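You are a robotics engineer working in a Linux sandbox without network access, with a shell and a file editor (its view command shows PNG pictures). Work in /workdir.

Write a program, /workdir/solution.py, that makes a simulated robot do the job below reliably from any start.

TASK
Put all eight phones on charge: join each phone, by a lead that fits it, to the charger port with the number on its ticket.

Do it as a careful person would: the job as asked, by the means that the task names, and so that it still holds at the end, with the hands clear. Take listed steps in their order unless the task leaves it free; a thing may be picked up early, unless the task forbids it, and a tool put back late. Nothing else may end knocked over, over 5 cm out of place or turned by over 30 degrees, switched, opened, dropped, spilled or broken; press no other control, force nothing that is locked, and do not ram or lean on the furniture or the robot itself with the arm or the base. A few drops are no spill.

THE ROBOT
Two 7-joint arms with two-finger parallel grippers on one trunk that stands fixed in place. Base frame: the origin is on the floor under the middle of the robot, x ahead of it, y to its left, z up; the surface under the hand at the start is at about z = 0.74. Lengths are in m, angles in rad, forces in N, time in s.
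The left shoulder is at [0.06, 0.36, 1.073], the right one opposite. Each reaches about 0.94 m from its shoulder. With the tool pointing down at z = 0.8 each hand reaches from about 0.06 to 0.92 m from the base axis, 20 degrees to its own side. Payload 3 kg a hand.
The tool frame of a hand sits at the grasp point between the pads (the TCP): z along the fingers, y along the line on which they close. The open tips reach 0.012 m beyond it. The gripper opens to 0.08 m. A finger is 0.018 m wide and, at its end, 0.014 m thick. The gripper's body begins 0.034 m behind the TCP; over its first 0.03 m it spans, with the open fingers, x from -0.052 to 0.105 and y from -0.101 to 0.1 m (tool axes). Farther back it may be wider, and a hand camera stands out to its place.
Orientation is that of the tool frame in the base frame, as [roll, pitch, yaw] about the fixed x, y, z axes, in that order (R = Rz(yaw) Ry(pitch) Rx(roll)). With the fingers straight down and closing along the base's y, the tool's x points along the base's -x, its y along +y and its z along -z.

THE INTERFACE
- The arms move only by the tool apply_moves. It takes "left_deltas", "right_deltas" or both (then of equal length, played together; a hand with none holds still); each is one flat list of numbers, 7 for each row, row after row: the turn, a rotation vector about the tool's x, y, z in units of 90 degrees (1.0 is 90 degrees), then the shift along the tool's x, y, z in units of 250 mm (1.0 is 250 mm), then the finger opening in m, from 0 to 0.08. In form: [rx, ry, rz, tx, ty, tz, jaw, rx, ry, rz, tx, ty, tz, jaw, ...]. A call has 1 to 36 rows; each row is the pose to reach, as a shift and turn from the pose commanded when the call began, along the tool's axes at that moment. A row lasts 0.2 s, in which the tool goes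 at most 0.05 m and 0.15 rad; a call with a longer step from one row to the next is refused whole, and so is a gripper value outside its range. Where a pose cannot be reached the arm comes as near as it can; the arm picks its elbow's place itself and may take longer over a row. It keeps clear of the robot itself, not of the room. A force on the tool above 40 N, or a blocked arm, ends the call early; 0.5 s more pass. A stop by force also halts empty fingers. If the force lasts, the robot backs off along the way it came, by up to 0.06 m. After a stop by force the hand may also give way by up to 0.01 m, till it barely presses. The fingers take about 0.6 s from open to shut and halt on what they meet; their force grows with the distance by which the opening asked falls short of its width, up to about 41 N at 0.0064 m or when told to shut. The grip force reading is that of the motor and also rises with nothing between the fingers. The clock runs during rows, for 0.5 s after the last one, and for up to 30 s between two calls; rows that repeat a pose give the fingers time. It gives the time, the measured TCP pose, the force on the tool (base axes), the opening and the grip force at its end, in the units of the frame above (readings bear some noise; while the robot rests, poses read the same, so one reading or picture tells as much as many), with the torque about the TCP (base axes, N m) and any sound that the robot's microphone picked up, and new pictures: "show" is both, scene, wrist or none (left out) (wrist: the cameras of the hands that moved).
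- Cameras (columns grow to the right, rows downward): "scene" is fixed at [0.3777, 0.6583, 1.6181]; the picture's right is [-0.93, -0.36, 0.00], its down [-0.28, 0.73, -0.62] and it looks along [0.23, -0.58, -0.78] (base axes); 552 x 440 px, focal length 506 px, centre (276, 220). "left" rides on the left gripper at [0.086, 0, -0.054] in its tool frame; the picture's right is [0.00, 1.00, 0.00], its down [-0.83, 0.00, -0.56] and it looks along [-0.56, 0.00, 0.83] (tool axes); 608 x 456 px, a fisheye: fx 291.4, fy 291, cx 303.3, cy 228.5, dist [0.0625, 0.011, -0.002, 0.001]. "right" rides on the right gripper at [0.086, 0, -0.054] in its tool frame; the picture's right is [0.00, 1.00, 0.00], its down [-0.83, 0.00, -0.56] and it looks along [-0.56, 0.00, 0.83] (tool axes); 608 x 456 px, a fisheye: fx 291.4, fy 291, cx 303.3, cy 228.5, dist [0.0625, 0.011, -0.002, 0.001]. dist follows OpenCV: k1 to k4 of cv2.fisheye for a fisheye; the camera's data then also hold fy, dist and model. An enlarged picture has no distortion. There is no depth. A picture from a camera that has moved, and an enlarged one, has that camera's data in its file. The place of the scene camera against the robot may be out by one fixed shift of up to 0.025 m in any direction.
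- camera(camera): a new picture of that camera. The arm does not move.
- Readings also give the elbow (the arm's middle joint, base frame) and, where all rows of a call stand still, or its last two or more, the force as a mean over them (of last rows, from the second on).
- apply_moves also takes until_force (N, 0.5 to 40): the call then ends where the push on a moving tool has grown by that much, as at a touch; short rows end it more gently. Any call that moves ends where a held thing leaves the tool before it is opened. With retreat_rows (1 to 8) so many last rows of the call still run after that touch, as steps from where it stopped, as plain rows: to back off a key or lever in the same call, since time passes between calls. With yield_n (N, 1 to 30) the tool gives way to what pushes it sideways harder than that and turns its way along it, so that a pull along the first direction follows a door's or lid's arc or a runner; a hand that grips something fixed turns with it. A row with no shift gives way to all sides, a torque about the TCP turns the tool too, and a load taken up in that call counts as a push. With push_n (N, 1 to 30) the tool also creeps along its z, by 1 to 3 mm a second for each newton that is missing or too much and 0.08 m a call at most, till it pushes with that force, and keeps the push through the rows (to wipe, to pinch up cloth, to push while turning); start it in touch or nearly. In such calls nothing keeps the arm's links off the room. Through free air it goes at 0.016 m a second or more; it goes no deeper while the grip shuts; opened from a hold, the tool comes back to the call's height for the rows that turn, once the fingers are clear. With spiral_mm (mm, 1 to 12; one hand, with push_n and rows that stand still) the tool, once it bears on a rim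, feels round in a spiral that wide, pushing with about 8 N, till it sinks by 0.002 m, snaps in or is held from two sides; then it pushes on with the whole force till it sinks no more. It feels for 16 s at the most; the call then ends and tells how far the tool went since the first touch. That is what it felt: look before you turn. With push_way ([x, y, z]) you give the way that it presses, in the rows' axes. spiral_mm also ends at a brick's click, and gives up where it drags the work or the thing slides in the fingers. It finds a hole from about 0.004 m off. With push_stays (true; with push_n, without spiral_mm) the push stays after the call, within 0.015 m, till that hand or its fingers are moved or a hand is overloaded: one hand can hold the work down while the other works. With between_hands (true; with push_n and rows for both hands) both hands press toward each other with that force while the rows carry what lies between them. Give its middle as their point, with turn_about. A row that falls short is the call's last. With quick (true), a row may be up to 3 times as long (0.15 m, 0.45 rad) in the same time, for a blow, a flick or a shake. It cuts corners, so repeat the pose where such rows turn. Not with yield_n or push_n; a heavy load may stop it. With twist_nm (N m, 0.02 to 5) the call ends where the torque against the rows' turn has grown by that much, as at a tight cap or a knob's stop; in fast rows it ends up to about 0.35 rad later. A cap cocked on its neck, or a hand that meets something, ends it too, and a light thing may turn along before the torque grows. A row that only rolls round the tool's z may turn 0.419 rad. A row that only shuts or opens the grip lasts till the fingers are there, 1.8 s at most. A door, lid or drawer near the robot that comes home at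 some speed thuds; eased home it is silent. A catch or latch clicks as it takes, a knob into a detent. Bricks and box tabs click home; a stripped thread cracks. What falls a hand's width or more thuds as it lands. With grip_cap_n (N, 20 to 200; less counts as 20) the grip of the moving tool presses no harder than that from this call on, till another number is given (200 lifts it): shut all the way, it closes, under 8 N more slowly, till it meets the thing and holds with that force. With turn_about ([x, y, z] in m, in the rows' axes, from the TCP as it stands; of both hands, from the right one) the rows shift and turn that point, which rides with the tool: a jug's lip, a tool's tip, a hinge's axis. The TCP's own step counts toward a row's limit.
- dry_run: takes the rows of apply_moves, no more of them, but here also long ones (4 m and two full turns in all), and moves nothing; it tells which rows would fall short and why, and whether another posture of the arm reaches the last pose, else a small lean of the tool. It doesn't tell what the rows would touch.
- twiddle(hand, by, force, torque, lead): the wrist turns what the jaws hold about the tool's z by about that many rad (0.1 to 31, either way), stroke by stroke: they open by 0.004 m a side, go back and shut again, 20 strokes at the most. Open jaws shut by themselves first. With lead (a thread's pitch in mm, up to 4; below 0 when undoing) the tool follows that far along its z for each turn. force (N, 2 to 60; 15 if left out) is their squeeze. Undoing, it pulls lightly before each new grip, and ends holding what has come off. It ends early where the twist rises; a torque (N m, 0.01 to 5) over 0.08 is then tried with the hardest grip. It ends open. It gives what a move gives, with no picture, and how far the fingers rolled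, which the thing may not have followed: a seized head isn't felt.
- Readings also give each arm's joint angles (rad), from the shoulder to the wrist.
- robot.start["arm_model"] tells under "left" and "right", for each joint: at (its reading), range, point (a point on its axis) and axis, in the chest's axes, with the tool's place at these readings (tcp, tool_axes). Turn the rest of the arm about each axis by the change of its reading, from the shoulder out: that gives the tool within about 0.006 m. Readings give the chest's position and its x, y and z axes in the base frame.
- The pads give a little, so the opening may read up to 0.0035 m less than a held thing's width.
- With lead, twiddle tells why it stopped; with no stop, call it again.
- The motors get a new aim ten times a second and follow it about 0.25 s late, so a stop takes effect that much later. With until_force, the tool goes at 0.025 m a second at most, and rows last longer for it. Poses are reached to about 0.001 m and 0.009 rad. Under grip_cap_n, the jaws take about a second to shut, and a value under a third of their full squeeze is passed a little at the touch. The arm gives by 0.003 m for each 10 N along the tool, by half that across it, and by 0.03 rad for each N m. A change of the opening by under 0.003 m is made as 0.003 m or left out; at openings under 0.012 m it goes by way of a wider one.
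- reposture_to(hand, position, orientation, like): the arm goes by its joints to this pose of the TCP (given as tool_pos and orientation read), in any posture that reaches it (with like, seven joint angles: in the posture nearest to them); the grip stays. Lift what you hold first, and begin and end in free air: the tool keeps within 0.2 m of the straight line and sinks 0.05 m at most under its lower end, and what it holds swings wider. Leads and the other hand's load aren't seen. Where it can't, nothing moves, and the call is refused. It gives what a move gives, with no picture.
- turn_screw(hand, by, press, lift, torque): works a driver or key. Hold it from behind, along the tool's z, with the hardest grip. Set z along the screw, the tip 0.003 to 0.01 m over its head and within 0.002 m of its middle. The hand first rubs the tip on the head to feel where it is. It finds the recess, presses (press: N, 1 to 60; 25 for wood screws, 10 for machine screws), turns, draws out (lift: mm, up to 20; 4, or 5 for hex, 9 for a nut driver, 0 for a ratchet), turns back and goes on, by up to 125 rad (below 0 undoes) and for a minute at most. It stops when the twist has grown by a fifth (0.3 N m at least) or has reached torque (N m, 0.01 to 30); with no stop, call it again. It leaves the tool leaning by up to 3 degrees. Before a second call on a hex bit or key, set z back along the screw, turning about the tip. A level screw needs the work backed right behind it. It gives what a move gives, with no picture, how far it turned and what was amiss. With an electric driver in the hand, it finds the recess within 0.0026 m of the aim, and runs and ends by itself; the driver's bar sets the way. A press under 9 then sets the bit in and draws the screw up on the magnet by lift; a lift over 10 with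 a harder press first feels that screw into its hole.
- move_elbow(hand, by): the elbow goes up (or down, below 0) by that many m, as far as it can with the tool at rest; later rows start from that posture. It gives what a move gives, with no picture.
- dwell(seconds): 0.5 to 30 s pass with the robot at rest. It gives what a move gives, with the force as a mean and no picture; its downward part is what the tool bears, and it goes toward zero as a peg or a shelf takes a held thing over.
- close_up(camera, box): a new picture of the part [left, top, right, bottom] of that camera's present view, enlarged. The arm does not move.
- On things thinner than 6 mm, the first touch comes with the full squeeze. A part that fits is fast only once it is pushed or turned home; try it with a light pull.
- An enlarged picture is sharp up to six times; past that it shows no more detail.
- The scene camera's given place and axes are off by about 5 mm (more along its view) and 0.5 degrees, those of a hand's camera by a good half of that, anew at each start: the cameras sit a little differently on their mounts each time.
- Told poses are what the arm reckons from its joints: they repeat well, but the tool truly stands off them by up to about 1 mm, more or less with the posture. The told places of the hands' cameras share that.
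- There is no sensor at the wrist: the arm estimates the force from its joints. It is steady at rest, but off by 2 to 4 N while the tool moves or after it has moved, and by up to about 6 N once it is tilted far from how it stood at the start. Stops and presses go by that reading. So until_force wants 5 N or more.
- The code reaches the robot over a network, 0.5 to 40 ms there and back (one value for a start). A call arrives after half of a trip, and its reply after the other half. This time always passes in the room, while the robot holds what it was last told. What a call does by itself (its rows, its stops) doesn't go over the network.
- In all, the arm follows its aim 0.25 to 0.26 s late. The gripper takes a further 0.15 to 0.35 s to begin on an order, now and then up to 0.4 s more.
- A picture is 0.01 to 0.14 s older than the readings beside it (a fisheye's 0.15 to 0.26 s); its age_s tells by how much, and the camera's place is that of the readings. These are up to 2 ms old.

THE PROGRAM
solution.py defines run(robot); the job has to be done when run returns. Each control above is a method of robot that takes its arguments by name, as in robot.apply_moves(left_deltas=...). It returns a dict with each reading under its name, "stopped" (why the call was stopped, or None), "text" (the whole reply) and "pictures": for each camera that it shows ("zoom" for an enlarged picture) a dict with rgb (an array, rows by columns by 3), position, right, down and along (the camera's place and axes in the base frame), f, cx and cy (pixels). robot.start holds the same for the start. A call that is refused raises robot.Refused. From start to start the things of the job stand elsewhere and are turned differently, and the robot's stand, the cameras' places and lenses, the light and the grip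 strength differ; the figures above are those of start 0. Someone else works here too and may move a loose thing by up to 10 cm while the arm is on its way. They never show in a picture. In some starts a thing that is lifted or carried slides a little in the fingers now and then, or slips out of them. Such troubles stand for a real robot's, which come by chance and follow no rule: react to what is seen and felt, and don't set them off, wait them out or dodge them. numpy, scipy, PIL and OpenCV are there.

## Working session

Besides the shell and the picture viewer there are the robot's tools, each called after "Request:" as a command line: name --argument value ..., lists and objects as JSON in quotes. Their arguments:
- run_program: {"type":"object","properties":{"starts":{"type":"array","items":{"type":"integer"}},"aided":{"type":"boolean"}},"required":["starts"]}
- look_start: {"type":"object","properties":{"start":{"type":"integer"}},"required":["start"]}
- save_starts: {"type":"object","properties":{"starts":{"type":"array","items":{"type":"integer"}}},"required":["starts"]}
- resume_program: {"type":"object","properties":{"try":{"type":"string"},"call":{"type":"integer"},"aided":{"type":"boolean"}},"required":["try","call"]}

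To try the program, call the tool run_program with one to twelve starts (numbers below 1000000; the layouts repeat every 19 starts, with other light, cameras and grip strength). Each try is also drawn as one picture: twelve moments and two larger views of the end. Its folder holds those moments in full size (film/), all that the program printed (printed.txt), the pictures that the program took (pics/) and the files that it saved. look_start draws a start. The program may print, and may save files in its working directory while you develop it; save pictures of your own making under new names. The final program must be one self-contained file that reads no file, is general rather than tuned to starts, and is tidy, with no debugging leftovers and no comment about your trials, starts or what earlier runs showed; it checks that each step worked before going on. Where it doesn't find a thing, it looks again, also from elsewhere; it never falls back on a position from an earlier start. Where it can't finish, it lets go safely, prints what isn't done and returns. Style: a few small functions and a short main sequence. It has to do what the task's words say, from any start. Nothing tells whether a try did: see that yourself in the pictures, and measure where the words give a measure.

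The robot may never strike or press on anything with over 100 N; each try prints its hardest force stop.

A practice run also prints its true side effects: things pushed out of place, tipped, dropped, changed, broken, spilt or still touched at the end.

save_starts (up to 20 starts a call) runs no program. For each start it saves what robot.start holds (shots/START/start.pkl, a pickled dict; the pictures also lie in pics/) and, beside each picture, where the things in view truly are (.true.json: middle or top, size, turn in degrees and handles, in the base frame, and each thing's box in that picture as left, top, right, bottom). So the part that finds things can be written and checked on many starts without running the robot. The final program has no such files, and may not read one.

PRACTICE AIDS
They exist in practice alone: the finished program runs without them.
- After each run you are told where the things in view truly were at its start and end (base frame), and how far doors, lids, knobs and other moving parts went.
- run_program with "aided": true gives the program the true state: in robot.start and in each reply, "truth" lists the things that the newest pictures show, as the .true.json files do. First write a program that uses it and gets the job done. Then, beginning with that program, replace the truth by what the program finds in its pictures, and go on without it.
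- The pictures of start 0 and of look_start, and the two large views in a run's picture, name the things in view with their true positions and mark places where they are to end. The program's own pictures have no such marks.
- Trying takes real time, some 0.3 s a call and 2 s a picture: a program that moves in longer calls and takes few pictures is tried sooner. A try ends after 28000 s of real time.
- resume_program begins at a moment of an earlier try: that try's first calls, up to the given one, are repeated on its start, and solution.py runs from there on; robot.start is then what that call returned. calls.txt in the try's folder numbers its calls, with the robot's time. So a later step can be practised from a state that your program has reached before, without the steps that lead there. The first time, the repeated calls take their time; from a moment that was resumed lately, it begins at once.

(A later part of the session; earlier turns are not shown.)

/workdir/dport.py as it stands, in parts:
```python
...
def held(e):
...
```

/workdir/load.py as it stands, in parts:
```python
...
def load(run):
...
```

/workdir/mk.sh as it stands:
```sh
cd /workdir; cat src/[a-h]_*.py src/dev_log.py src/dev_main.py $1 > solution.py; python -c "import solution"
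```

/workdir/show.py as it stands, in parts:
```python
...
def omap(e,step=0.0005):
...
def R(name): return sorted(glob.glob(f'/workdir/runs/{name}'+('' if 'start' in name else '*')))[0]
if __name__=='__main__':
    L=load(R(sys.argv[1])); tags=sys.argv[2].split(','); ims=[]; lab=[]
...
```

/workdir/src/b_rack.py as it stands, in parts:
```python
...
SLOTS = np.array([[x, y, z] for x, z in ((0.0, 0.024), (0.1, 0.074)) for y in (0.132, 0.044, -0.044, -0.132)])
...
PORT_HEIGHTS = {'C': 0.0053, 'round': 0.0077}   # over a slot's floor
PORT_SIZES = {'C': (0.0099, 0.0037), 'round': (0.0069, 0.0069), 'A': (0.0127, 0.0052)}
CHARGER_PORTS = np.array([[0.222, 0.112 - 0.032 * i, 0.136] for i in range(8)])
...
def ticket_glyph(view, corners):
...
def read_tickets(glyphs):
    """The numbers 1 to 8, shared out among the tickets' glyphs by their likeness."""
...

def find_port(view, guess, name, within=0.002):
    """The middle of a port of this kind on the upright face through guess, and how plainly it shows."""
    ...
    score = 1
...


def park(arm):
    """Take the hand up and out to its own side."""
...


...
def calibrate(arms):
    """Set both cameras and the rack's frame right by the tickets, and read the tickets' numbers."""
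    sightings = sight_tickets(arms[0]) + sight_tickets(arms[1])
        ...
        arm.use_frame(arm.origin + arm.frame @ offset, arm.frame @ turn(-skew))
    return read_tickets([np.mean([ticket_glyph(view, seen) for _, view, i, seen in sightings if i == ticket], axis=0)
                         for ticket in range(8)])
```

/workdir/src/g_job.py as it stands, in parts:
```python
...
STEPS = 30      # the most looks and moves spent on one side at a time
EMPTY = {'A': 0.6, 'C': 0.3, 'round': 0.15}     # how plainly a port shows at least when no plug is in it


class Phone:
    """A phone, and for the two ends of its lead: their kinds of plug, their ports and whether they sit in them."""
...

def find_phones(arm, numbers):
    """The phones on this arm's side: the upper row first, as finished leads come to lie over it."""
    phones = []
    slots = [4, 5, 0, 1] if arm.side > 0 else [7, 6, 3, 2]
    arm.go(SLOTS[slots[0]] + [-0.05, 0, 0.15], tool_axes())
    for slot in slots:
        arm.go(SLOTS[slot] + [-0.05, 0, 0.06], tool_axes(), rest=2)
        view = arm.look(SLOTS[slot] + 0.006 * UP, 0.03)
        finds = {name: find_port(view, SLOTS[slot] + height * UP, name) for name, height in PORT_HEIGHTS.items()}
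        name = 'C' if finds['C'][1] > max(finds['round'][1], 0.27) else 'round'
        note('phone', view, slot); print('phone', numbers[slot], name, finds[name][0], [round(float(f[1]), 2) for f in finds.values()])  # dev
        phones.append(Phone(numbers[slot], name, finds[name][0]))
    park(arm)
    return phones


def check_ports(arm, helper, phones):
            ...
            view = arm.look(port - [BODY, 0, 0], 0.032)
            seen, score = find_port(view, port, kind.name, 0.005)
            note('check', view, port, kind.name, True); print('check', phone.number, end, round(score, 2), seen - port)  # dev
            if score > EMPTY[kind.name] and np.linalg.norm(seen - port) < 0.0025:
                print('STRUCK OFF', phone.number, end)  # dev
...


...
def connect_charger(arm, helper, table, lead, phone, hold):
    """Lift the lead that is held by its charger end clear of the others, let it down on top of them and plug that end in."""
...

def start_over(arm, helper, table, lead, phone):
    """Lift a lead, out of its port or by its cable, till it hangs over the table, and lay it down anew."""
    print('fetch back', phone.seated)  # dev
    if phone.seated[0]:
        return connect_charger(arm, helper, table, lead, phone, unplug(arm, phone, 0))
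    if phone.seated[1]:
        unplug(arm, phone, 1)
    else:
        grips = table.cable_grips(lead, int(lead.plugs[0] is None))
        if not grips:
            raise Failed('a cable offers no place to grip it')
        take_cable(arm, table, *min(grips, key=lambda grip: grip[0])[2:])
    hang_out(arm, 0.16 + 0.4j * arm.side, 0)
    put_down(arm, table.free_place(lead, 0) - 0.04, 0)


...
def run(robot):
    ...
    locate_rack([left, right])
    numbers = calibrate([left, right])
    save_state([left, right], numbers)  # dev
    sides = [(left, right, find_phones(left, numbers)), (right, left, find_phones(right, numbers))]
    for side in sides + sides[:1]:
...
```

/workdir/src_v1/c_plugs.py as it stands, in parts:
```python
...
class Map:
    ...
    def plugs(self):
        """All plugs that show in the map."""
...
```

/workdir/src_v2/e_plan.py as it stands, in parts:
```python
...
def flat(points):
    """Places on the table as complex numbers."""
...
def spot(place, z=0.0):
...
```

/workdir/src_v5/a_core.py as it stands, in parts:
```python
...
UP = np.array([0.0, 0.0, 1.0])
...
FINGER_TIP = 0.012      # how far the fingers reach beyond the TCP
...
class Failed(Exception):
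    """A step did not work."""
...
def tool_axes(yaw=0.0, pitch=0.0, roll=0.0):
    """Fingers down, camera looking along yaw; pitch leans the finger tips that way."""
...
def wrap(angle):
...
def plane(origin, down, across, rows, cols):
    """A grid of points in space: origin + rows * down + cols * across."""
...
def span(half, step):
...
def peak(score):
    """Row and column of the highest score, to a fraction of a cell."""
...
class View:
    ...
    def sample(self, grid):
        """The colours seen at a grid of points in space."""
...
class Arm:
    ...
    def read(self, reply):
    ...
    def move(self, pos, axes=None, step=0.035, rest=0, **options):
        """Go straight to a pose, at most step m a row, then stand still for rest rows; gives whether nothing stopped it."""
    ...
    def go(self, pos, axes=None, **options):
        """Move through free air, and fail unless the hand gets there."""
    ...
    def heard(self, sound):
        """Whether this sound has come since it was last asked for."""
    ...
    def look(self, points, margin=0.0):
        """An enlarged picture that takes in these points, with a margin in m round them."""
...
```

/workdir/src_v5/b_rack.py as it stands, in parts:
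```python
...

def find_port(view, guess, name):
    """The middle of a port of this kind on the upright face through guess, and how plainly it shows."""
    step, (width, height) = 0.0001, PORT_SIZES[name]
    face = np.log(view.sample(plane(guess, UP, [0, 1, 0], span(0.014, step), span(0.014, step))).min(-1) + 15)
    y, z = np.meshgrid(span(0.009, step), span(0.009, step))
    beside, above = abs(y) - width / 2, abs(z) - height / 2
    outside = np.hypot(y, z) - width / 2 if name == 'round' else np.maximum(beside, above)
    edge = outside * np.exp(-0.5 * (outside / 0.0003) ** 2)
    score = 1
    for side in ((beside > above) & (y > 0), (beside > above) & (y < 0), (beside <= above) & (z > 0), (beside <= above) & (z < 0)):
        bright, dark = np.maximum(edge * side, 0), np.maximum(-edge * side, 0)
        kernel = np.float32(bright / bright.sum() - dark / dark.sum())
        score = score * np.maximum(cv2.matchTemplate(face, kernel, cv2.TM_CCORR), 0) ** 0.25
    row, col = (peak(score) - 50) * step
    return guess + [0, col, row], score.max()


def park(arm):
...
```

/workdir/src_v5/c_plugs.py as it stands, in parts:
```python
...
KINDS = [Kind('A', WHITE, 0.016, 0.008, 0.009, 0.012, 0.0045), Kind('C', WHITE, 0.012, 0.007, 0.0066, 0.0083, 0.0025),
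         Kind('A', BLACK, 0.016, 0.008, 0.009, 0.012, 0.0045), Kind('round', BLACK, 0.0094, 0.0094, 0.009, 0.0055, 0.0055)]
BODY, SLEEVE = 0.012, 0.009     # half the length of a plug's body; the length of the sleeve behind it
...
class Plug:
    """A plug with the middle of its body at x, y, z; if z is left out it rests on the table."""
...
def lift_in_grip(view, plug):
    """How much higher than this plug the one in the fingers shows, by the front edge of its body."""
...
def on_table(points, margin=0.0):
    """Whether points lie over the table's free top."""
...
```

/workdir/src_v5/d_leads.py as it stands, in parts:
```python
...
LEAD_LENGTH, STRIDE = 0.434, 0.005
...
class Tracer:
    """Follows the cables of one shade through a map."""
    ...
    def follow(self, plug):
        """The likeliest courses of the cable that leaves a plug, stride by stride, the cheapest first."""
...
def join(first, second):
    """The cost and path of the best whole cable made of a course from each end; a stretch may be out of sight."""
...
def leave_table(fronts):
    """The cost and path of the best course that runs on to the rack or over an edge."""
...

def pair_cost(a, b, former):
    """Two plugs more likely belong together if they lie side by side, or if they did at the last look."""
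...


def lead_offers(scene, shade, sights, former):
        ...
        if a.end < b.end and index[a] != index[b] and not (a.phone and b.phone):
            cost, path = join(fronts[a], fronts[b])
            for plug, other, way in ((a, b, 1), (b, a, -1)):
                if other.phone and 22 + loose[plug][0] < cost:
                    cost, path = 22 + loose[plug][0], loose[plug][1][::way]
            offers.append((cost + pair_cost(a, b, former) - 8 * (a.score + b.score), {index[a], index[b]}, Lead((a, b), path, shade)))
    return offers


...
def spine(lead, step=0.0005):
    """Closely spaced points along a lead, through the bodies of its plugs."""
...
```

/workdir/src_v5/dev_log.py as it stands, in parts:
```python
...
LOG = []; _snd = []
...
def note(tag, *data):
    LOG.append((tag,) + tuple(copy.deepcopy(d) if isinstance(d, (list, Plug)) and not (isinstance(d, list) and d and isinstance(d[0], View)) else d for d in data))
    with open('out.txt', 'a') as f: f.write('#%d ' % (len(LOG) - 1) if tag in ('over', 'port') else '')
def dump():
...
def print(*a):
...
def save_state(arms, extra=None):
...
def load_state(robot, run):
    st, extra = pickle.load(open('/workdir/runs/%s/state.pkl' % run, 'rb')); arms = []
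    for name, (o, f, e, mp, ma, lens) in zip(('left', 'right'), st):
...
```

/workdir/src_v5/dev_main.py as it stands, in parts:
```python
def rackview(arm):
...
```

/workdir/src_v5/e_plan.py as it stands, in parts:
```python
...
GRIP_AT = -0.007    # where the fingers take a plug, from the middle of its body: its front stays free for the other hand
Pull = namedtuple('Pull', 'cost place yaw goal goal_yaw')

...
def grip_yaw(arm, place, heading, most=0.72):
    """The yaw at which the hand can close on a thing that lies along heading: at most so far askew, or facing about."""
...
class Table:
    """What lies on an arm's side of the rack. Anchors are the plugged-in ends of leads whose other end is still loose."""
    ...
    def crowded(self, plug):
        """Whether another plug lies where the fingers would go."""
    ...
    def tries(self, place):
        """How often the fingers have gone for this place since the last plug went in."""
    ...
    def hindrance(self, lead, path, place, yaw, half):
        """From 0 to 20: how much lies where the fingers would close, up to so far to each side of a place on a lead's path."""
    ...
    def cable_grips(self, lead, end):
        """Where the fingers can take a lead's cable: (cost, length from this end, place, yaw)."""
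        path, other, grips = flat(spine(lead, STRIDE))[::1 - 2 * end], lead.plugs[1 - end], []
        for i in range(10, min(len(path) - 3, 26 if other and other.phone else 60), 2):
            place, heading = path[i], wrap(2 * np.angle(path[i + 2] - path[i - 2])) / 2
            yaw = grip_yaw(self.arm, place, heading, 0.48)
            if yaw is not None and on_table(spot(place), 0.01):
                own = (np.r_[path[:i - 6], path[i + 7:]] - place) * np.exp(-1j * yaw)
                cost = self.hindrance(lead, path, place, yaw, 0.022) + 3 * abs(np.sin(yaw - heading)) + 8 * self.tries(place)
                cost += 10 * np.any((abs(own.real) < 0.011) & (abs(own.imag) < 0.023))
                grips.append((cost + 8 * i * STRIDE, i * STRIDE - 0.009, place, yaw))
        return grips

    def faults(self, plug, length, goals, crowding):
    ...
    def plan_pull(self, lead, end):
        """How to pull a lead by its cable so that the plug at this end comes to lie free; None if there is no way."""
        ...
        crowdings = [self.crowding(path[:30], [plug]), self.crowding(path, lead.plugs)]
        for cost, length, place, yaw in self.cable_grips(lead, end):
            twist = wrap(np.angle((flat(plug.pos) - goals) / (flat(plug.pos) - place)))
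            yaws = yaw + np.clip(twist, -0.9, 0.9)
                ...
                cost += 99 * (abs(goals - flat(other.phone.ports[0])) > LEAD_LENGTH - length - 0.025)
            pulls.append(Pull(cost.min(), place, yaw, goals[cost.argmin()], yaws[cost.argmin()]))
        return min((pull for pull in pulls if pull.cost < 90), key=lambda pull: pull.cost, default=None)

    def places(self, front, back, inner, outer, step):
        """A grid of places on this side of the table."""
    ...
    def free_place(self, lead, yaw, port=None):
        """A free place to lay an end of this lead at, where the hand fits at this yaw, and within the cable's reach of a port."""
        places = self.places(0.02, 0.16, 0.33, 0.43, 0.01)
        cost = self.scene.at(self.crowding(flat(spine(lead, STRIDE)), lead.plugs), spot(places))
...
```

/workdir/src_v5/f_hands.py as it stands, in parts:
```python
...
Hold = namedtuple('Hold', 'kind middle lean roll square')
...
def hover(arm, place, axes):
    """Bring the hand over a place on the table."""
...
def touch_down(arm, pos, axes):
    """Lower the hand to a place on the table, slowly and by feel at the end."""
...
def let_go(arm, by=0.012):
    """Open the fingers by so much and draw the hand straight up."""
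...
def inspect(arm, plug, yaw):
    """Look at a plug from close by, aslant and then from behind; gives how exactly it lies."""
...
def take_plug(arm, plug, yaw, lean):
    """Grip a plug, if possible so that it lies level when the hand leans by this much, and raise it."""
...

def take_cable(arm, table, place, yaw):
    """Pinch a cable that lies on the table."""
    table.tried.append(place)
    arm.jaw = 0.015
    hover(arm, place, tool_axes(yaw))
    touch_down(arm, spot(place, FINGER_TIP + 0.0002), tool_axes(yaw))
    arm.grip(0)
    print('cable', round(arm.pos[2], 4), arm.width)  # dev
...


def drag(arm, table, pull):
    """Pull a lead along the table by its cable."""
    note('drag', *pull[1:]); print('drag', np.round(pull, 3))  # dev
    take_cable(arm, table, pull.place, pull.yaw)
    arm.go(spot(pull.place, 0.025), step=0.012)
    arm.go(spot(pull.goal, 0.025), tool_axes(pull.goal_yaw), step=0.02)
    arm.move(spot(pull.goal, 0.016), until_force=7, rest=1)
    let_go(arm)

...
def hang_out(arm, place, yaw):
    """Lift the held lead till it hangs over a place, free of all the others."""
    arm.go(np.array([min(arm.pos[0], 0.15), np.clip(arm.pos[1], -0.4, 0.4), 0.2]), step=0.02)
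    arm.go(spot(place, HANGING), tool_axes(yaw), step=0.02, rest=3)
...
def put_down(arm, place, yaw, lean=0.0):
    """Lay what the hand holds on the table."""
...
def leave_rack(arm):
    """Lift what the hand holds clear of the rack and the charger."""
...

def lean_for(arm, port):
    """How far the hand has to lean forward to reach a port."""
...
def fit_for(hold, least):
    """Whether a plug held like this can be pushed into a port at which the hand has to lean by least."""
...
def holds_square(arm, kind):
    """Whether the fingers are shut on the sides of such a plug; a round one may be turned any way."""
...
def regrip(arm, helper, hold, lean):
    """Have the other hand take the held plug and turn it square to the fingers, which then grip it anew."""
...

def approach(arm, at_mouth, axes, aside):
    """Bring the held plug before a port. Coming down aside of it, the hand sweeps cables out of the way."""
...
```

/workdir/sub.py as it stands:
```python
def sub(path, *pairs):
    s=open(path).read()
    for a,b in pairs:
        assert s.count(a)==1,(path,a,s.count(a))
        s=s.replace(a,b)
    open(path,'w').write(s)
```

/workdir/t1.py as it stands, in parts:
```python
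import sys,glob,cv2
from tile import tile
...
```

View /workdir/view/t.png

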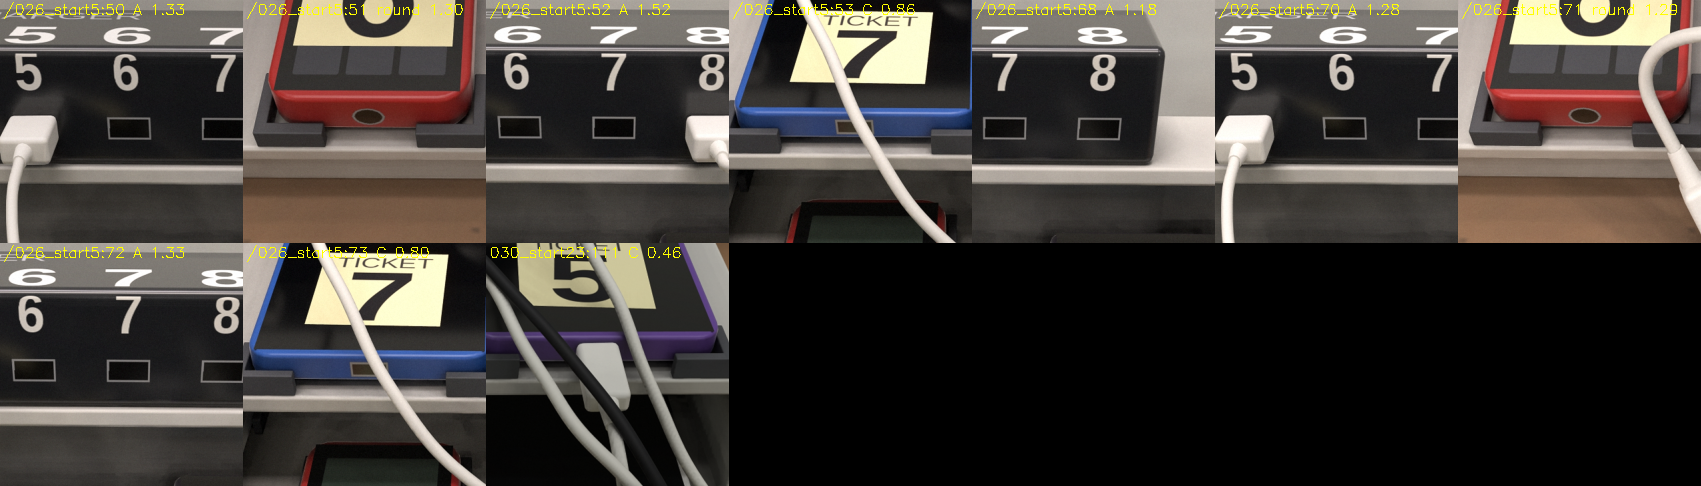

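```bash
cd /workdir; python - <<'E'
from sub import sub
s=open('src/b_rack.py').read()
a=s.index('def find_port('); b=s.index('def park(')
s=s[:a]+'''def find_port(view, guess, name):
    """The middle of a port of this kind near guess, by its bright rim, and how plainly it shows."""
    step, within, (width, height) = 0.0001, 0.0025, PORT_SIZES[name]
    face = np.log(view.sample(plane(guess, UP, [0, 1, 0], *[span(0.009 + within, step)] * 2)).min(-1) + 15)
    y, z = np.meshgrid(span(0.009, step), span(0.009, step))
    beside, above = abs(y) - width / 2, abs(z) - height / 2
    outside = np.hypot(y, z) - width / 2 if name == 'round' else np.maximum(beside, above)
    score = 1
    for side in ((beside > above) & (y > 0), (beside > above) & (y < 0), (beside <= above) & (z > 0), (beside <= above) & (z < 0)):
        bands = [np.float32(side * np.exp(-0.5 * ((outside - at) / 0.00018) ** 2)) for at in (-0.0004, 0.0003, 0.001)]
        inner, rim, outer = (cv2.matchTemplate(face, band / band.sum(), cv2.TM_CCORR) for band in bands)
        score = score * (np.maximum(rim - inner, 0) + np.maximum(rim - outer, 0)) ** 0.25
    row, col = peak(score) * step - within
    return guess + [0, col, row], score.max()


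'''+s[b:]
open('src/b_rack.py','w').write(s)
sub('src/b_rack.py',
("PORT_SIZES = {","PLAIN = 0.6                                     # how plainly an empty port shows at least\nPORT_SIZES = {"),
('''    """Set both cameras and the rack's frame right by the tickets, and read the tickets' numbers."""''',
 '''    """Set both cameras and the rack's frame right by the tickets; gives each slot's ticket number and phone's thickness."""'''),
('''    return read_tickets([np.mean([ticket_glyph(view, seen) for _, view, i, seen in sightings if i == ticket], axis=0)
                         for ticket in range(8)])
''','''    numbers = read_tickets([np.mean([ticket_glyph(view, seen) for _, view, i, seen in sightings if i == ticket], axis=0)
                            for ticket in range(8)])
    return list(zip(numbers, (middles - SLOTS)[:, 2]))
'''))

sub('src/g_job.py',
("EMPTY = {'A': 0.6, 'C': 0.3, 'round': 0.15}     # how plainly a port shows at least when no plug is in it\n",""),
('''def find_phones(arm, numbers):
    """The phones on this arm's side: the upper row first, as finished leads come to lie over it."""
    phones = []
    slots = [4, 5, 0, 1] if arm.side > 0 else [7, 6, 3, 2]
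    arm.go(SLOTS[slots[0]] + [-0.05, 0, 0.15], tool_axes())
    for slot in slots:
        arm.go(SLOTS[slot] + [-0.05, 0, 0.06], tool_axes(), rest=2)
        view = arm.look(SLOTS[slot] + 0.006 * UP, 0.03)
        finds = {name: find_port(view, SLOTS[slot] + height * UP, name) for name, height in PORT_HEIGHTS.items()}
        name = 'C' if finds['C'][1] > max(finds['round'][1], 0.27) else 'round'
        note('phone', view, slot); print('phone', numbers[slot], name, finds[name][0], [round(float(f[1]), 2) for f in finds.values()])  # dev
        phones.append(Phone(numbers[slot], name, finds[name][0]))
    park(arm)
    return phones
''','''def find_phone(arm, slot, number, thickness):
    """Look at a phone's end, from further views if need be, for the kind and place of the port halfway up it."""
    for offset in ([-0.05, 0, 0.06], [-0.07, 0.02, 0.06], [-0.04, -0.02, 0.09]):
        arm.go(slot + offset, tool_axes(), rest=2)
        view = arm.look(slot + 0.006 * UP, 0.03)
        finds = {name: find_port(view, slot + height * UP, name) for name, height in PORT_HEIGHTS.items()}
        name = max(finds, key=lambda name: finds[name][1] - 80 * abs(2 * PORT_HEIGHTS[name] - thickness))
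        note('phone', view, slot); print('phone', number, name, finds[name][0], [round(float(f[1]), 2) for f in finds.values()], round(thickness, 4))  # dev
        if finds[name][1] > PLAIN:
            return Phone(number, name, finds[name][0])
    return Phone(number, name, slot + PORT_HEIGHTS[name] * UP)


def find_phones(arm, tickets):
    """The phones on this arm's side: the upper row first, as finished leads come to lie over it."""
    slots = [4, 5, 0, 1] if arm.side > 0 else [7, 6, 3, 2]
    arm.go(SLOTS[slots[0]] + [-0.05, 0, 0.15], tool_axes())
    phones = [find_phone(arm, SLOTS[slot], *tickets[slot]) for slot in slots]
    park(arm)
    return phones
'''),
("seen, score = find_port(view, port, kind.name, 0.005)","seen, score = find_port(view, port, kind.name)  # dev"),
("if score > EMPTY[kind.name] and np.linalg.norm(seen - port) < 0.0025:","if find_port(view, port, kind.name)[1] > PLAIN:"),
("    numbers = calibrate([left, right])\n    save_state([left, right], numbers)  # dev\n    sides = [(left, right, find_phones(left, numbers)), (right, left, find_phones(right, numbers))]",
 "    tickets = calibrate([left, right])\n    save_state([left, right], [number for number, _ in tickets])  # dev\n    sides = [(left, right, find_phones(left, tickets)), (right, left, find_phones(right, tickets))]"),
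('''def start_over(arm, helper, table, lead, phone):
    """Lift a lead, out of its port or by its cable, till it hangs over the table, and lay it down anew."""
    print('fetch back', phone.seated)  # dev
    if phone.seated[0]:
        return connect_charger(arm, helper, table, lead, phone, unplug(arm, phone, 0))
    if phone.seated[1]:
        unplug(arm, phone, 1)
    else:
        grips = table.cable_grips(lead, int(lead.plugs[0] is None))
        if not grips:
            raise Failed('a cable offers no place to grip it')
        take_cable(arm, table, *min(grips, key=lambda grip: grip[0])[2:])
    hang_out(arm, 0.16 + 0.4j * arm.side, 0)
    put_down(arm, table.free_place(lead, 0) - 0.04, 0)
''','''def take_anywhere(arm, table, lead):
    """Get hold of a loose lead by its cable or else by its phone end; gives how long it will hang from the hand."""
    grips, plug = table.cable_grips(lead, int(lead.plugs[0] is None)), lead.plugs[1]
    grip = min(grips, key=lambda grip: grip.cost, default=None)
    yaw = grip_yaw(arm, flat(plug.pos), plug.heading) if plug and not table.crowded(plug) else None
    if yaw is not None and (not grip or grip.cost > 6 + 8 * table.tries(flat(plug.pos))):
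        table.tried.append(flat(plug.pos))
        take_plug(arm, inspect(arm, plug, yaw), yaw, 0)
        return LEAD_LENGTH
    if not grip:
        raise Failed('a lead offers no place to grip it')
    take_cable(arm, table, grip)
    return max(grip.length, LEAD_LENGTH - grip.length)


def start_over(arm, helper, table, lead, phone):
    """Lift a lead, out of its port or off the table, till it hangs free, and lay it out anew."""
    print('fetch back', phone.seated)  # dev
    if phone.seated[0]:
        return connect_charger(arm, helper, table, lead, phone, unplug(arm, phone, 0))
    length, lane = LEAD_LENGTH, 1j * table.free_place(lead, 0).imag
    if phone.seated[1]:
        unplug(arm, phone, 1)
    else:
        length = take_anywhere(arm, table, lead)
    hang_out(arm, 0.2 + lane, 0)
    arm.go(spot(0.2 + lane, length + 0.03), step=0.02)
    put_down(arm, -0.02 + lane, 0)
'''))

sub('src/e_plan.py',
("Pull = namedtuple('Pull', 'cost place yaw goal goal_yaw')","Grip = namedtuple('Grip', 'cost length place yaw opening')      # on a cable, at this length from a plug\nPull = namedtuple('Pull', 'cost grip goal yaw')"),
('''        """Where the fingers can take a lead's cable: (cost, length from this end, place, yaw)."""
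        path, other, grips = flat(spine(lead, STRIDE))[::1 - 2 * end], lead.plugs[1 - end], []
        for i in range(10, min(len(path) - 3, 26 if other and other.phone else 60), 2):
            place, heading = path[i], wrap(2 * np.angle(path[i + 2] - path[i - 2])) / 2
            yaw = grip_yaw(self.arm, place, heading, 0.48)
            if yaw is not None and on_table(spot(place), 0.01):
                own = (np.r_[path[:i - 6], path[i + 7:]] - place) * np.exp(-1j * yaw)
                cost = self.hindrance(lead, path, place, yaw, 0.022) + 3 * abs(np.sin(yaw - heading)) + 8 * self.tries(place)
                cost += 10 * np.any((abs(own.real) < 0.011) & (abs(own.imag) < 0.023))
                grips.append((cost + 8 * i * STRIDE, i * STRIDE - 0.009, place, yaw))
        return grips
''','''        """Where the fingers can take a lead's cable; the nearer to this end the better."""
        path, other, grips = flat(spine(lead, STRIDE))[::1 - 2 * end], lead.plugs[1 - end], []
        for i in range(10, min(len(path) - (10 if other else 3), 26 if other and other.phone else 99), 2):
            place, heading = path[i], wrap(2 * np.angle(path[i + 2] - path[i - 2])) / 2
            yaw = grip_yaw(self.arm, place, heading, 0.96)
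            if yaw is not None and on_table(spot(place), 0.01):
                slant = abs(np.tan(yaw - heading))
                opening = max(0.015, 0.006 + 0.02 * slant)
                own = (np.r_[path[:i - 6], path[i + 7:]] - place) * np.exp(-1j * yaw)
                cost = self.hindrance(lead, path, place, yaw, opening / 2 + 0.0145) + 3 * slant + 8 * self.tries(place)
                cost += 10 * np.any((abs(own.real) < 0.011) & (abs(own.imag) < opening / 2 + 0.0155))
                grips.append(Grip(cost + 8 * i * STRIDE, i * STRIDE - 0.009, place, yaw, opening))
        return grips
'''),
("        for cost, length, place, yaw in self.cable_grips(lead, end):\n","        for grip in self.cable_grips(lead, end):\n            cost, length, place, yaw, _ = grip\n"),
("pulls.append(Pull(cost.min(), place, yaw, goals[cost.argmin()], yaws[cost.argmin()]))","pulls.append(Pull(cost.min(), grip, goals[cost.argmin()], yaws[cost.argmin()]))"),
("self.places(0.02, 0.16, 0.33, 0.43, 0.01)","self.places(0.02, 0.16, 0.33, 0.39, 0.01)"))

sub('src/d_leads.py',
("                if other.phone and 22 + loose[plug][0] < cost:\n","                if other.phone and 22 + loose[plug][0] < cost and runs_to(loose[plug][1], other.phone.ports[other.end]):\n"),
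('''def pair_cost(a, b, former):''','''def runs_to(path, port):
    """Whether a cable that goes out of sight at the end of this path may run on over the rack to a port."""
    x, y = path[-1]
    return x > -0.02 and abs(y) < 0.2 and np.linalg.norm([x, y, 0] - port) < LEAD_LENGTH - len(path) * STRIDE + 0.07


def pair_cost(a, b, former):'''))

s=open('src/f_hands.py').read()
a=s.index('def approach('); 
s=s[:a]+'''def approach(arm, at_mouth, axes):
    """Bring the held plug before a port; gives whether nothing was in the way."""
    if np.linalg.norm(arm.pos - at_mouth) > 0.02:
        arm.go(spot(flat(at_mouth) - 0.021, max(at_mouth[2] + 0.025, 0.12)), axes, step=0.025)
        arm.go(at_mouth + [-0.013, 0, 0.02], axes, step=0.03)
    arm.move(at_mouth - [0.009, 0, 0], axes, until_force=10, rest=2)
    if arm.width < 0.004:
        raise Failed('the plug slipped out of the fingers')
    return np.linalg.norm(arm.pos - at_mouth + [0.009, 0, 0]) < 0.003


def aim(arm, hold, trust):
    """By how much to raise the hand: by a share of how low the plug shows in the fingers.

    A round plug is kept a little low, as it can else lift its light phone over the cradle's brackets."""
    middle = arm.pos + arm.axes @ hold.middle
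    view = arm.look(arm.pos + arm.axes @ [-0.006, 0, 0.008], 0.026)
    lift = lift_in_grip(view, Plug(hold.kind, *middle[:2], 0, z=middle[2])) - 0.3 * max(arm.width - hold.kind.width, 0)
    note('port', view, hold.kind, arm.pos, arm.axes, hold.middle, None); print('port', 'lift %.1f' % (1e3 * lift), arm.width)  # dev
    return np.clip(-lift * trust[int(lift > 0)], -0.0025, 0.0025) - 0.0008 * (hold.kind.name == 'round')


def sweep(arm, at_mouth, axes, way):
    """Wipe the held plug's tip across a phone's port, to push aside a cable that may hang there."""
    arm.go(at_mouth + [-0.008, 0.013 * way, 0.0025], axes, step=0.01)
    arm.move(arm.pos + [0.014, 0, 0], axes, until_force=6, step=0.001)
    print('touch', (1e3 * (arm.pos - at_mouth)).round(1))  # dev
    arm.move(arm.pos - [0.001, 0, 0], axes)
    arm.move(arm.pos - [0, 0.026 * way, 0], axes, until_force=10)
    print('swept', (1e3 * (arm.pos - at_mouth)).round(1)); note('g', arm.look(arm.pos + arm.axes @ [-0.006, 0, 0.008], 0.026))  # dev


def push_home(arm, kind, at_mouth, axes):
    """Push the held plug into the port before it, gently till it has found its way; gives whether it snapped in."""
    arm.go(at_mouth - [0.003, 0, 0], axes, step=0.003)
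    arm.heard('snap')
    goal = at_mouth + [kind.tip + 0.009, 0, 0]
    for force in (9, 24, 33):
        arm.move(goal, axes, until_force=force, step=0.001)
        print('push', force, arm.reply['stopped'] is not None, (1e3 * (arm.pos - at_mouth)).round(1), arm.sounds)  # dev
        if arm.heard('snap'):
            return True
        if force > 9 and not 0.002 < arm.pos[0] - at_mouth[0] < kind.tip + 0.004:
            break
        goal[1:] = arm.pos[1:] - [0, 0.0005 * (kind.name == 'round')]
    note('stuck', arm.look(arm.pos + arm.axes @ [-0.006, 0, 0.008], 0.026))  # dev
    return False


def reseat(arm, port):
    """Take a narrow phone that has slid back over its cradle's brackets by its sides and draw it forward again."""
    axes, arm.jaw = tool_axes(0, 0.4), 0.06
    pos = port + [0.036, 0, 0.001] - FINGER_TIP * axes[:, 2]
    try:
        arm.go(spot(flat(pos) - 0.05, 0.22), axes)
        arm.go(pos + [-0.005, 0, 0.022], axes, step=0.025)
        arm.move(pos, axes, until_force=10, rest=1)
        arm.grip(0)
        print('reseat', (1e3 * (arm.pos - pos)).round(1), arm.width)  # dev
        if arm.width > 0.04:
            arm.move(arm.pos - [0.022, 0, 0], until_force=8, step=0.002)
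        print('drawn', (1e3 * (arm.pos - pos)).round(1))  # dev
        let_go(arm)
        note('g', arm.look(port + [0.03, 0, 0], 0.06))  # dev
    finally:
        park(arm)


def try_port(arm, helper, hold, port, tilt, trust, way):
    """One try at a port, with the plug's nose raised by tilt and after a sweep this way; gives whether it snapped in."""
    axes = tool_axes(0, hold.lean + tilt - 0.03 * (hold.kind.name == 'round'))
    at_mouth = port - axes @ hold.middle - axes @ tool_axes(0, hold.lean)[0] * (BODY + hold.kind.tip)
    if not approach(arm, at_mouth, axes):
        print('not there', (1e3 * (arm.pos - at_mouth)).round(1))  # dev
        leave_rack(arm)
        return False
    at_mouth[2] += aim(arm, hold, trust)
    if way and hold.kind.name != 'A':
        sweep(arm, at_mouth, axes, way * arm.side)
    if push_home(arm, hold.kind, at_mouth, axes):
        return True
    gave_way = hold.kind.name == 'round' and arm.pos[0] - at_mouth[0] > hold.kind.tip + 0.004
    arm.move(at_mouth - [0.012, 0, 0], axes, step=0.003)
    if gave_way:
        leave_rack(arm)
        arm.go(np.array([0.05, arm.side * 0.33, 0.2]), tool_axes(), step=0.025)
        reseat(helper, port)
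    return False


def plug_in(arm, helper, hold, phone, end):
    """Plug the held plug into its port and let it go; if it won't go in, try other ways and then a new grip."""
    port = phone.ports[end]
    for fresh in (True, False):
        if not (fresh and fit_for(hold, lean_for(arm, port))):
            hold = regrip(arm, helper, hold, lean_for(arm, port))
        for way in TRIES:
            if try_port(arm, helper, hold, port, *way):
                let_go(arm, 0.004)
                phone.seated[end] = True
                note('done', arm.look(port - [0.02, 0, 0], 0.04)); print('== in', phone.number, end, round(arm.reply['time']))  # dev
                return
        leave_rack(arm)
    raise Failed(f'the {hold.kind.name} plug for ticket {phone.number} did not snap in')


def unplug(arm, phone, end):
    """Grip the plug that sits in a port and draw it out; gives how it is held."""
    kind, port = phone.kinds[end], phone.ports[end]
    hold = Hold(kind, np.array([GRIP_AT, 0, FINGER_TIP - kind.height / 2]), lean_for(arm, port), 0.0, True)
    axes = tool_axes(0, hold.lean)
    pos = port - axes @ hold.middle - [BODY, 0, 0]
    arm.go(spot(flat(pos) - 0.012, 0.2), axes)
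    for room, aside in ((0.01, 0), (0.003, 0), (0.003, 0.001), (0.003, -0.001)):     # neighbours may leave little room
        arm.jaw = kind.width + room
        arm.go(pos + [0, aside, 0.016], axes, step=0.03, rest=2)
        arm.move(pos + [0, aside, 0], axes, until_force=10, rest=1)
        print('unplug', (1e3 * (arm.pos - pos)).round(1))  # dev
        if arm.pos[2] < pos[2] + 0.002:
            break
    hold = hold._replace(middle=hold.middle + (pos - arm.pos) @ axes * [1, 0, 1])
    arm.grip(0)
    print('unplug', arm.width); note('g', arm.look(arm.pos + arm.axes @ [-0.006, 0, 0.008], 0.04))  # dev
    if not holds_square(arm, kind) or not arm.move(arm.pos - [0.02, 0, 0], step=0.002, rest=1):
        let_go(arm, 0.004)
        raise Failed('the plug did not come out of its port')
    phone.seated[end] = False
    leave_rack(arm)
    return hold
'''
open('src/f_hands.py','w').write(s)
sub('src/f_hands.py',
('''def take_cable(arm, table, place, yaw):
    """Pinch a cable that lies on the table."""
    table.tried.append(place)
    arm.jaw = 0.015
    hover(arm, place, tool_axes(yaw))
    touch_down(arm, spot(place, FINGER_TIP + 0.0002), tool_axes(yaw))
''','''def take_cable(arm, table, grip):
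    """Pinch a cable that lies on the table."""
    table.tried.append(grip.place)
    arm.jaw = grip.opening
    hover(arm, grip.place, tool_axes(grip.yaw))
    touch_down(arm, spot(grip.place, FINGER_TIP + 0.0002), tool_axes(grip.yaw))
'''),
('''    note('drag', *pull[1:]); print('drag', np.round(pull, 3))  # dev
    take_cable(arm, table, pull.place, pull.yaw)
    arm.go(spot(pull.place, 0.025), step=0.012)
    arm.go(spot(pull.goal, 0.025), tool_axes(pull.goal_yaw), step=0.02)
''','''    note('drag', pull.grip.place, pull.grip.yaw, pull.goal, pull.yaw); print('drag', np.round([pull.cost, pull.grip.place, pull.grip.yaw, pull.goal, pull.yaw], 3))  # dev
    take_cable(arm, table, pull.grip)
    arm.go(spot(pull.grip.place, 0.025), step=0.012)
    arm.go(spot(pull.goal, 0.025), tool_axes(pull.yaw), step=0.02)
'''),
("np.clip(arm.pos[1], -0.4, 0.4), 0.2]), step=0.02)","np.clip(arm.pos[1], -0.38, 0.38), 0.2]), step=0.02)"),
('''def lean_for(arm, port):''','''# The tries at a port: how far the plug's nose is raised, how far it is trusted that the plug shows low or high
# in the fingers, and which way the port is swept first.
TRIES = [(0.0, (0, 0.5), 0), (-0.04, (1, 1), 1), (0.06, (0, 0), -1)]


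def lean_for(arm, port):'''))
sub('src/dev_log.py',("    LOG.append((tag,) + tuple(copy.deepcopy(d) if isinstance(d, (list, Plug)) and not (isinstance(d, list) and d and isinstance(d[0], View)) else d for d in data))",
"    LOG.append((tag,) + tuple(copy.deepcopy(d) if isinstance(d, (list, Plug, View)) else d for d in data))"))
E
sh mk.sh; cat > dgrips.py <<'E'
from show import *
import types,json
def fake(side,r):
    st,_=pickle.load(open(r+'/state.pkl','rb')); o,f=st[0][:2]
    a=types.SimpleNamespace(side=side); a.shoulder=S.flat(([0.06,side*0.36,0]-o)@f); return a
class Ph:
    def __init__(s,n): s.number=n; s.ports=(S.CHARGER_PORTS[n-1],S.SLOTS[[3,1,6,8,4,2,7,5].index(n)])
def table(r,n):
    e=load(r)[n]; anchors=e[5]
    for a in anchors: a.phone=Ph(a.phone)
    return S.Table(fake(e[1],r),omap(e),anchors,[],[])
if __name__=='__main__':
  for a in sys.argv[1:]:
    r,ix=a.split(':'); r=R(r)
    for n in map(int,ix.split(',')):
        t=table(r,n)
        for l in t.leads:
            g=t.cable_grips(l,int(l.plugs[0] is None)); p=t.plan_pull(l,0) if l.plugs[0] and not l.plugs[0].phone else None
            c=l.plugs[1]
            print(a[:11],n,''.join('-' if not p else p.kind.name[0]+'*'*bool(p.phone) for p in l.plugs),len(g),np.round(min(g),2) if g else None,'pull',p and (round(p.cost,1),np.round(p.grip,2),np.round(p.goal,2)),'C yaw',c and S.grip_yaw(t.arm,S.flat(c.pos),c.heading))
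E
python dgrips.py 030_start24:125,142 030_start32:28,30,32
```

```text
030_start24 125 AC 13 [8.63+0.j   0.35+0.j   0.04-0.23j 0.12+0.j   0.02+0.j  ] pull (np.float64(18.2), array([8.63+0.j  , 0.35+0.j  , 0.04-0.23j, 0.12+0.j  , 0.02+0.j  ]), np.complex128(-0.08-0.46j)) C yaw None
030_start24 125 Ar 17 [ 0.96+0.j    0.11+0.j   -0.03-0.18j -0.29+0.j    0.02+0.j  ] pull (np.float64(2.7), array([ 0.96+0.j  ,  0.11+0.j  , -0.03-0.18j, -0.29+0.j  ,  0.02+0.j  ]), np.complex128(-0.06-0.34j)) C yaw -0.5092592645855012
030_start24 142 AC 0 None pull None C yaw 1.5107005887411056
030_start32 28 A*C 12 [ 2.16+0.j    0.26+0.j    0.15+0.25j -1.45+0.j    0.02+0.j  ] pull None C yaw -1.2249529557978467
030_start32 28 Ar 28 [ 0.4 +0.j    0.04+0.j    0.07+0.38j -0.19+0.j    0.02+0.j  ] pull (np.float64(0.8), array([ 0.4 +0.j  ,  0.04+0.j  ,  0.07+0.38j, -0.19+0.j  ,  0.02+0.j  ]), np.complex128(0.04+0.34j)) C yaw 0.24877271962343528
030_start32 30 A*- 0 None pull None C yaw None
030_start32 30 Ar 28 [ 0.4 +0.j    0.04+0.j    0.07+0.38j -0.21+0.j    0.02+0.j  ] pull (np.float64(0.7), array([ 0.4 +0.j  ,  0.04+0.j  ,  0.07+0.38j, -0.21+0.j  ,  0.02+0.j  ]), np.complex128(0.04+0.38j)) C yaw 0.007577870836694256
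030_start32 32 A*- 0 None pull None C yaw None
030_start32 32 Ar 28 [ 1.36+0.j   0.16+0.j  -0.05+0.4j -0.17+0.j   0.02+0.j ] pull (np.float64(2.0), array([ 1.36+0.j ,  0.16+0.j , -0.05+0.4j, -0.17+0.j ,  0.02+0.j ]), np.complex128(-0.08+0.34j)) C yaw 0.06832997036688404
```

```bash
cd /workdir; cat > dpairs2.py <<'E'
from dgrips import *
S_join=S.join; rec={}
for r in sorted(glob.glob('/workdir/runs/028_*')+glob.glob('/workdir/runs/030_*')):
    if not os.path.exists(r+'/log.pkl'): continue
    L=load(r); out=[]; seen=set()
    for n,e in enumerate(L):
        if e[0]=='over' and e[5] and (e[5][0].phone not in seen or '32' in r):
            seen.add(e[5][0].phone)
            t=table(r,n); l=[l for l in t.leads if l.plugs[0] and l.plugs[0].phone][0]
            if not l.plugs[1]: out.append(f'{n}:none'); continue
            tr=S.Tracer(t.scene,l.shade); fa,fb=tr.follow(l.plugs[0]),tr.follow(l.plugs[1]); c,p=S.join(fa,fb); lc,lp=S.leave_table(fb)
            off=np.mean(abs(p[:,1])>0.485)+np.mean(p[:,0]<-0.116)
            out.append(f'{n}:j{c:.0f}/l{lc:.0f}'+('R' if S.runs_to(lp,l.plugs[0].phone.ports[0]) else 'x')+(f' off{off:.2f}' if off else ''))
    print(r[-11:],' '.join(out),flush=True)
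E
time python dpairs2.py
```

```text
/028_start1 13:j99/l-0R 22:j99/l-1R 34:j99/l-1R
028_start11 13:j99/l-1R 24:j86/l-0R 32:j99/l-1R 41:j99/l-1R
/028_start2 17:j99/l-1R 40:j99/l-1R
/028_start6 13:j99/l-1R 22:j99/l-1R 32:j99/l-1R 41:j92/l-0R
030_start23 13:j99/l-0R 27:j99/l-1R 38:j99/l-0R 49:j65/l-0R 69:j99/l-1R 78:j99/l-1R 95:j99/l-1R 106:j99/l-1R
030_start24 13:j99/l-0R 24:j99/l-0R 112:j99/l-1R 121:j99/l-0R 135:j99/l-0R
030_start28 13:j99/l-1R 22:j99/l-0R 35:j99/l-0R 46:j68/l-1R 66:none 81:j99/l0R 96:j36/l-1R 107:j99/l-1R
030_start30 17:j99/l-1R 26:j97/l-0R 124:j99/l-1R 133:j99/l-1R 146:j71/l-1R 159:j88/l-0R
030_start32 19:j99/l-0R 28:j35/l-1x 30:none 32:none 43:j58/l-0R 45:j68/l-0R 47:j45/l-0R 56:j99/l1R 58:j99/l1R 60:j99/l1R 80:j43/l3R 96:j99/l-0R 105:j99/l-1R 114:j99/l-0R 116:j44/l0R 125:j99/l1R
030_start34 13:j99/l-1R 22:j79/l-0R 31:j99/l-1R 42:j68/l-1R 62:j99/l-1R 71:j99/l-1R 84:j75/l-1R 100:j99/l-1R
real	3m47.621s
user	3m47.697s
sys	0m0.819s
```

```bash
cd /workdir; python - <<'E'
from sub import sub
sub('src/d_leads.py',
('''            cost, path = join(fronts[a], fronts[b])
            for plug, other, way in ((a, b, 1), (b, a, -1)):
                if other.phone and 22 + loose[plug][0] < cost and runs_to(loose[plug][1], other.phone.ports[other.end]):
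                    cost, path = 22 + loose[plug][0], loose[plug][1][::way]
''','''            if a.phone or b.phone:      # a cable can't be followed over the rack
                anchor, (cost, path) = (a, loose[b]) if a.phone else (b, loose[a])
                cost, path = cost + (22 if runs_to(path, anchor.phone.ports[anchor.end]) else 99), path[::2 * anchor.end - 1]
            else:
                cost, path = join(fronts[a], fronts[b])
'''))
E
python dgrips.py 030_start32:28,19 | cut -c1-60
cat > src/x_exp20.py <<'E'

def run(robot):
    arms, numbers = load_state(robot, '030_start30'); arm, helper = arms; arm.jaw = 0
    phone = Phone(2, 'round', np.array([0.1, 0.0441, 0.0811]))
    hold = Hold(KINDS[3], np.array([-0.0071, 0, 0.008]), 0.0, 0.0, False)
    try:
        plug_in(arm, helper, hold, phone, 1); rackview(arm)
    except Failed as f: print(f)
    finally: dump()
E
sh mk.sh src/x_exp20.py
```

```text
030_start32 28 -C 11 [ 0.8 +0.j    0.09+0.j    0.07+0.43j -0
030_start32 28 A*- 0 None pull None C yaw None
030_start32 28 Ar 28 [ 0.4 +0.j    0.04+0.j    0.07+0.38j -0
030_start32 19 AC 40 [ 1.28+0.j    0.15+0.j   -0.06+0.31j  1
030_start32 19 AC 41 [ 0.4 +0.j    0.04+0.j    0.16+0.38j -0
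030_start32 19 A*C 3 [1.29+0.j   0.09+0.j   0.1 +0.26j 1.21+
030_start32 19 Ar 26 [ 1.36+0.j   0.16+0.j  -0.05+0.4j -0.13
```

Request:
resume_program --try "030_start30" --call 180

```text
start 30: the program ran to its end; ended at 378 s after 23 calls; force stops 0; side effects: none; picture: runs/042_start30/film.png
truly, at the start (base frame, m): short white lead middle [0.468, 0.108, 0.742]; white usb a plug middle [0.624, 0.142, 0.744], turned -83.0 degrees; white usb c plug middle [0.563, 0.102, 0.743], turned -83.0 degrees; short white lead middle [0.456, -0.397, 0.742]; white usb a plug middle [0.615, -0.388, 0.744], turned -94.0 degrees; white usb c plug middle [0.548, -0.416, 0.743], turned -94.0 degrees; short black lead middle [0.419, 0.311, 0.742]; black usb a plug middle [0.577, 0.338, 0.744], turned -85.0 degrees; black round plug middle [0.515, 0.301, 0.745], turned -85.0 degrees; short white lead middle [0.416, -0.459, 0.742]; white usb a plug middle [0.575, -0.473, 0.744], turned -100.0 degrees; white usb c plug middle [0.504, -0.493, 0.743], turned -100.0 degrees; short white lead middle [0.447, 0.274, 0.742]; white usb a plug middle [0.606, 0.275, 0.744], turned -109.0 degrees; white usb c plug middle [0.533, 0.265, 0.743], turned -109.0 degrees; short black lead middle [0.383, -0.347, 0.742]
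truly, at the end (base frame, m): short white lead middle [0.468, 0.108, 0.742]; white usb a plug middle [0.624, 0.142, 0.744], turned -83.0 degrees; white usb c plug middle [0.563, 0.102, 0.743], turned -83.0 degrees; short white lead middle [0.456, -0.397, 0.742]; white usb a plug middle [0.615, -0.388, 0.744], turned -94.0 degrees; white usb c plug middle [0.548, -0.416, 0.743], turned -94.0 degrees; short black lead middle [0.455, -0.01, 0.821]; black usb a plug middle [0.585, -0.045, 0.876], turned -91.0 degrees; black round plug middle [0.464, -0.081, 0.822], turned -89.0 degrees; short white lead middle [0.416, -0.459, 0.742]; white usb a plug middle [0.575, -0.473, 0.744], turned -100.0 degrees; white usb c plug middle [0.504, -0.493, 0.743], turned -100.0 degrees; short white lead middle [0.472, -0.029, 0.81]; white usb a plug middle [0.585, -0.109, 0.876], turned -90.0 degrees; white usb c plug middle [0.462, 0.007, 0.819], turned -91.0 degrees; short black lead middle [0.383, -0.347, 0.742]
```

```bash
cd /workdir; cat runs/042_start30/out.txt; python t1.py 042 5 0.55 1
```

```text
#0 port lift 0.4 0.0088
push 9 True [-1.8  0.2 -0.6] []
push 24 True [-1.6 -0.2 -0.3] []
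#2 port lift 0.0 0.0088
touch [-2.2 13.2  2. ]
swept [ -2.9 -12.6   1.9]
push 9 True [-1.2  0.3  0.5] []
push 24 True [7.2 0.1 0.5] ['heard: snap']
== in 2 1 375
```

View /workdir/view/t.png

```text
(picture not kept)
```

```bash
cd /workdir
cat > src/x_exp21.py <<'E'

def run(robot):
    arms, numbers = load_state(robot, '030_start32'); arm, helper = arms; arm.jaw = 0
    port = np.array([0.1, 0.0433, 0.0819]); phone = Phone(2, 'round', port)
    hold = Hold(KINDS[3], np.array([-0.0068, 0, 0.0074]), 0.0, 0.0, False)
    try:
        for n in range(12):     # displace the phone on purpose
            axes = tool_axes(0, 0)
            at_mouth = port + np.array([0, 0.7, 2.3]) / 1e3 - axes @ (hold.middle - [BODY + 0.009, 0, 0])
            arm.go(at_mouth - [0.009, 0, 0], axes, step=0.003); arm.go(at_mouth - [0.003, 0, 0], axes, step=0.003)
            arm.move(at_mouth + [0.018, 0, 0], axes, until_force=24, step=0.001)
            print(n, (1e3 * (arm.pos - at_mouth)).round(1), arm.heard('snap'))
            if (arm.pos - at_mouth)[0] > 0.014: break
            arm.move(arm.pos - [0.022, 0, 0], step=0.002, rest=1); arm.heard('pop')
        arm.move(at_mouth - [0.012, 0, 0], axes, step=0.003)
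        plug_in(arm, helper, hold, phone, 1); rackview(arm)
    except Failed as f: print(f)
    finally: dump()
E
sh mk.sh src/x_exp21.py
```

```text
(no output)
```

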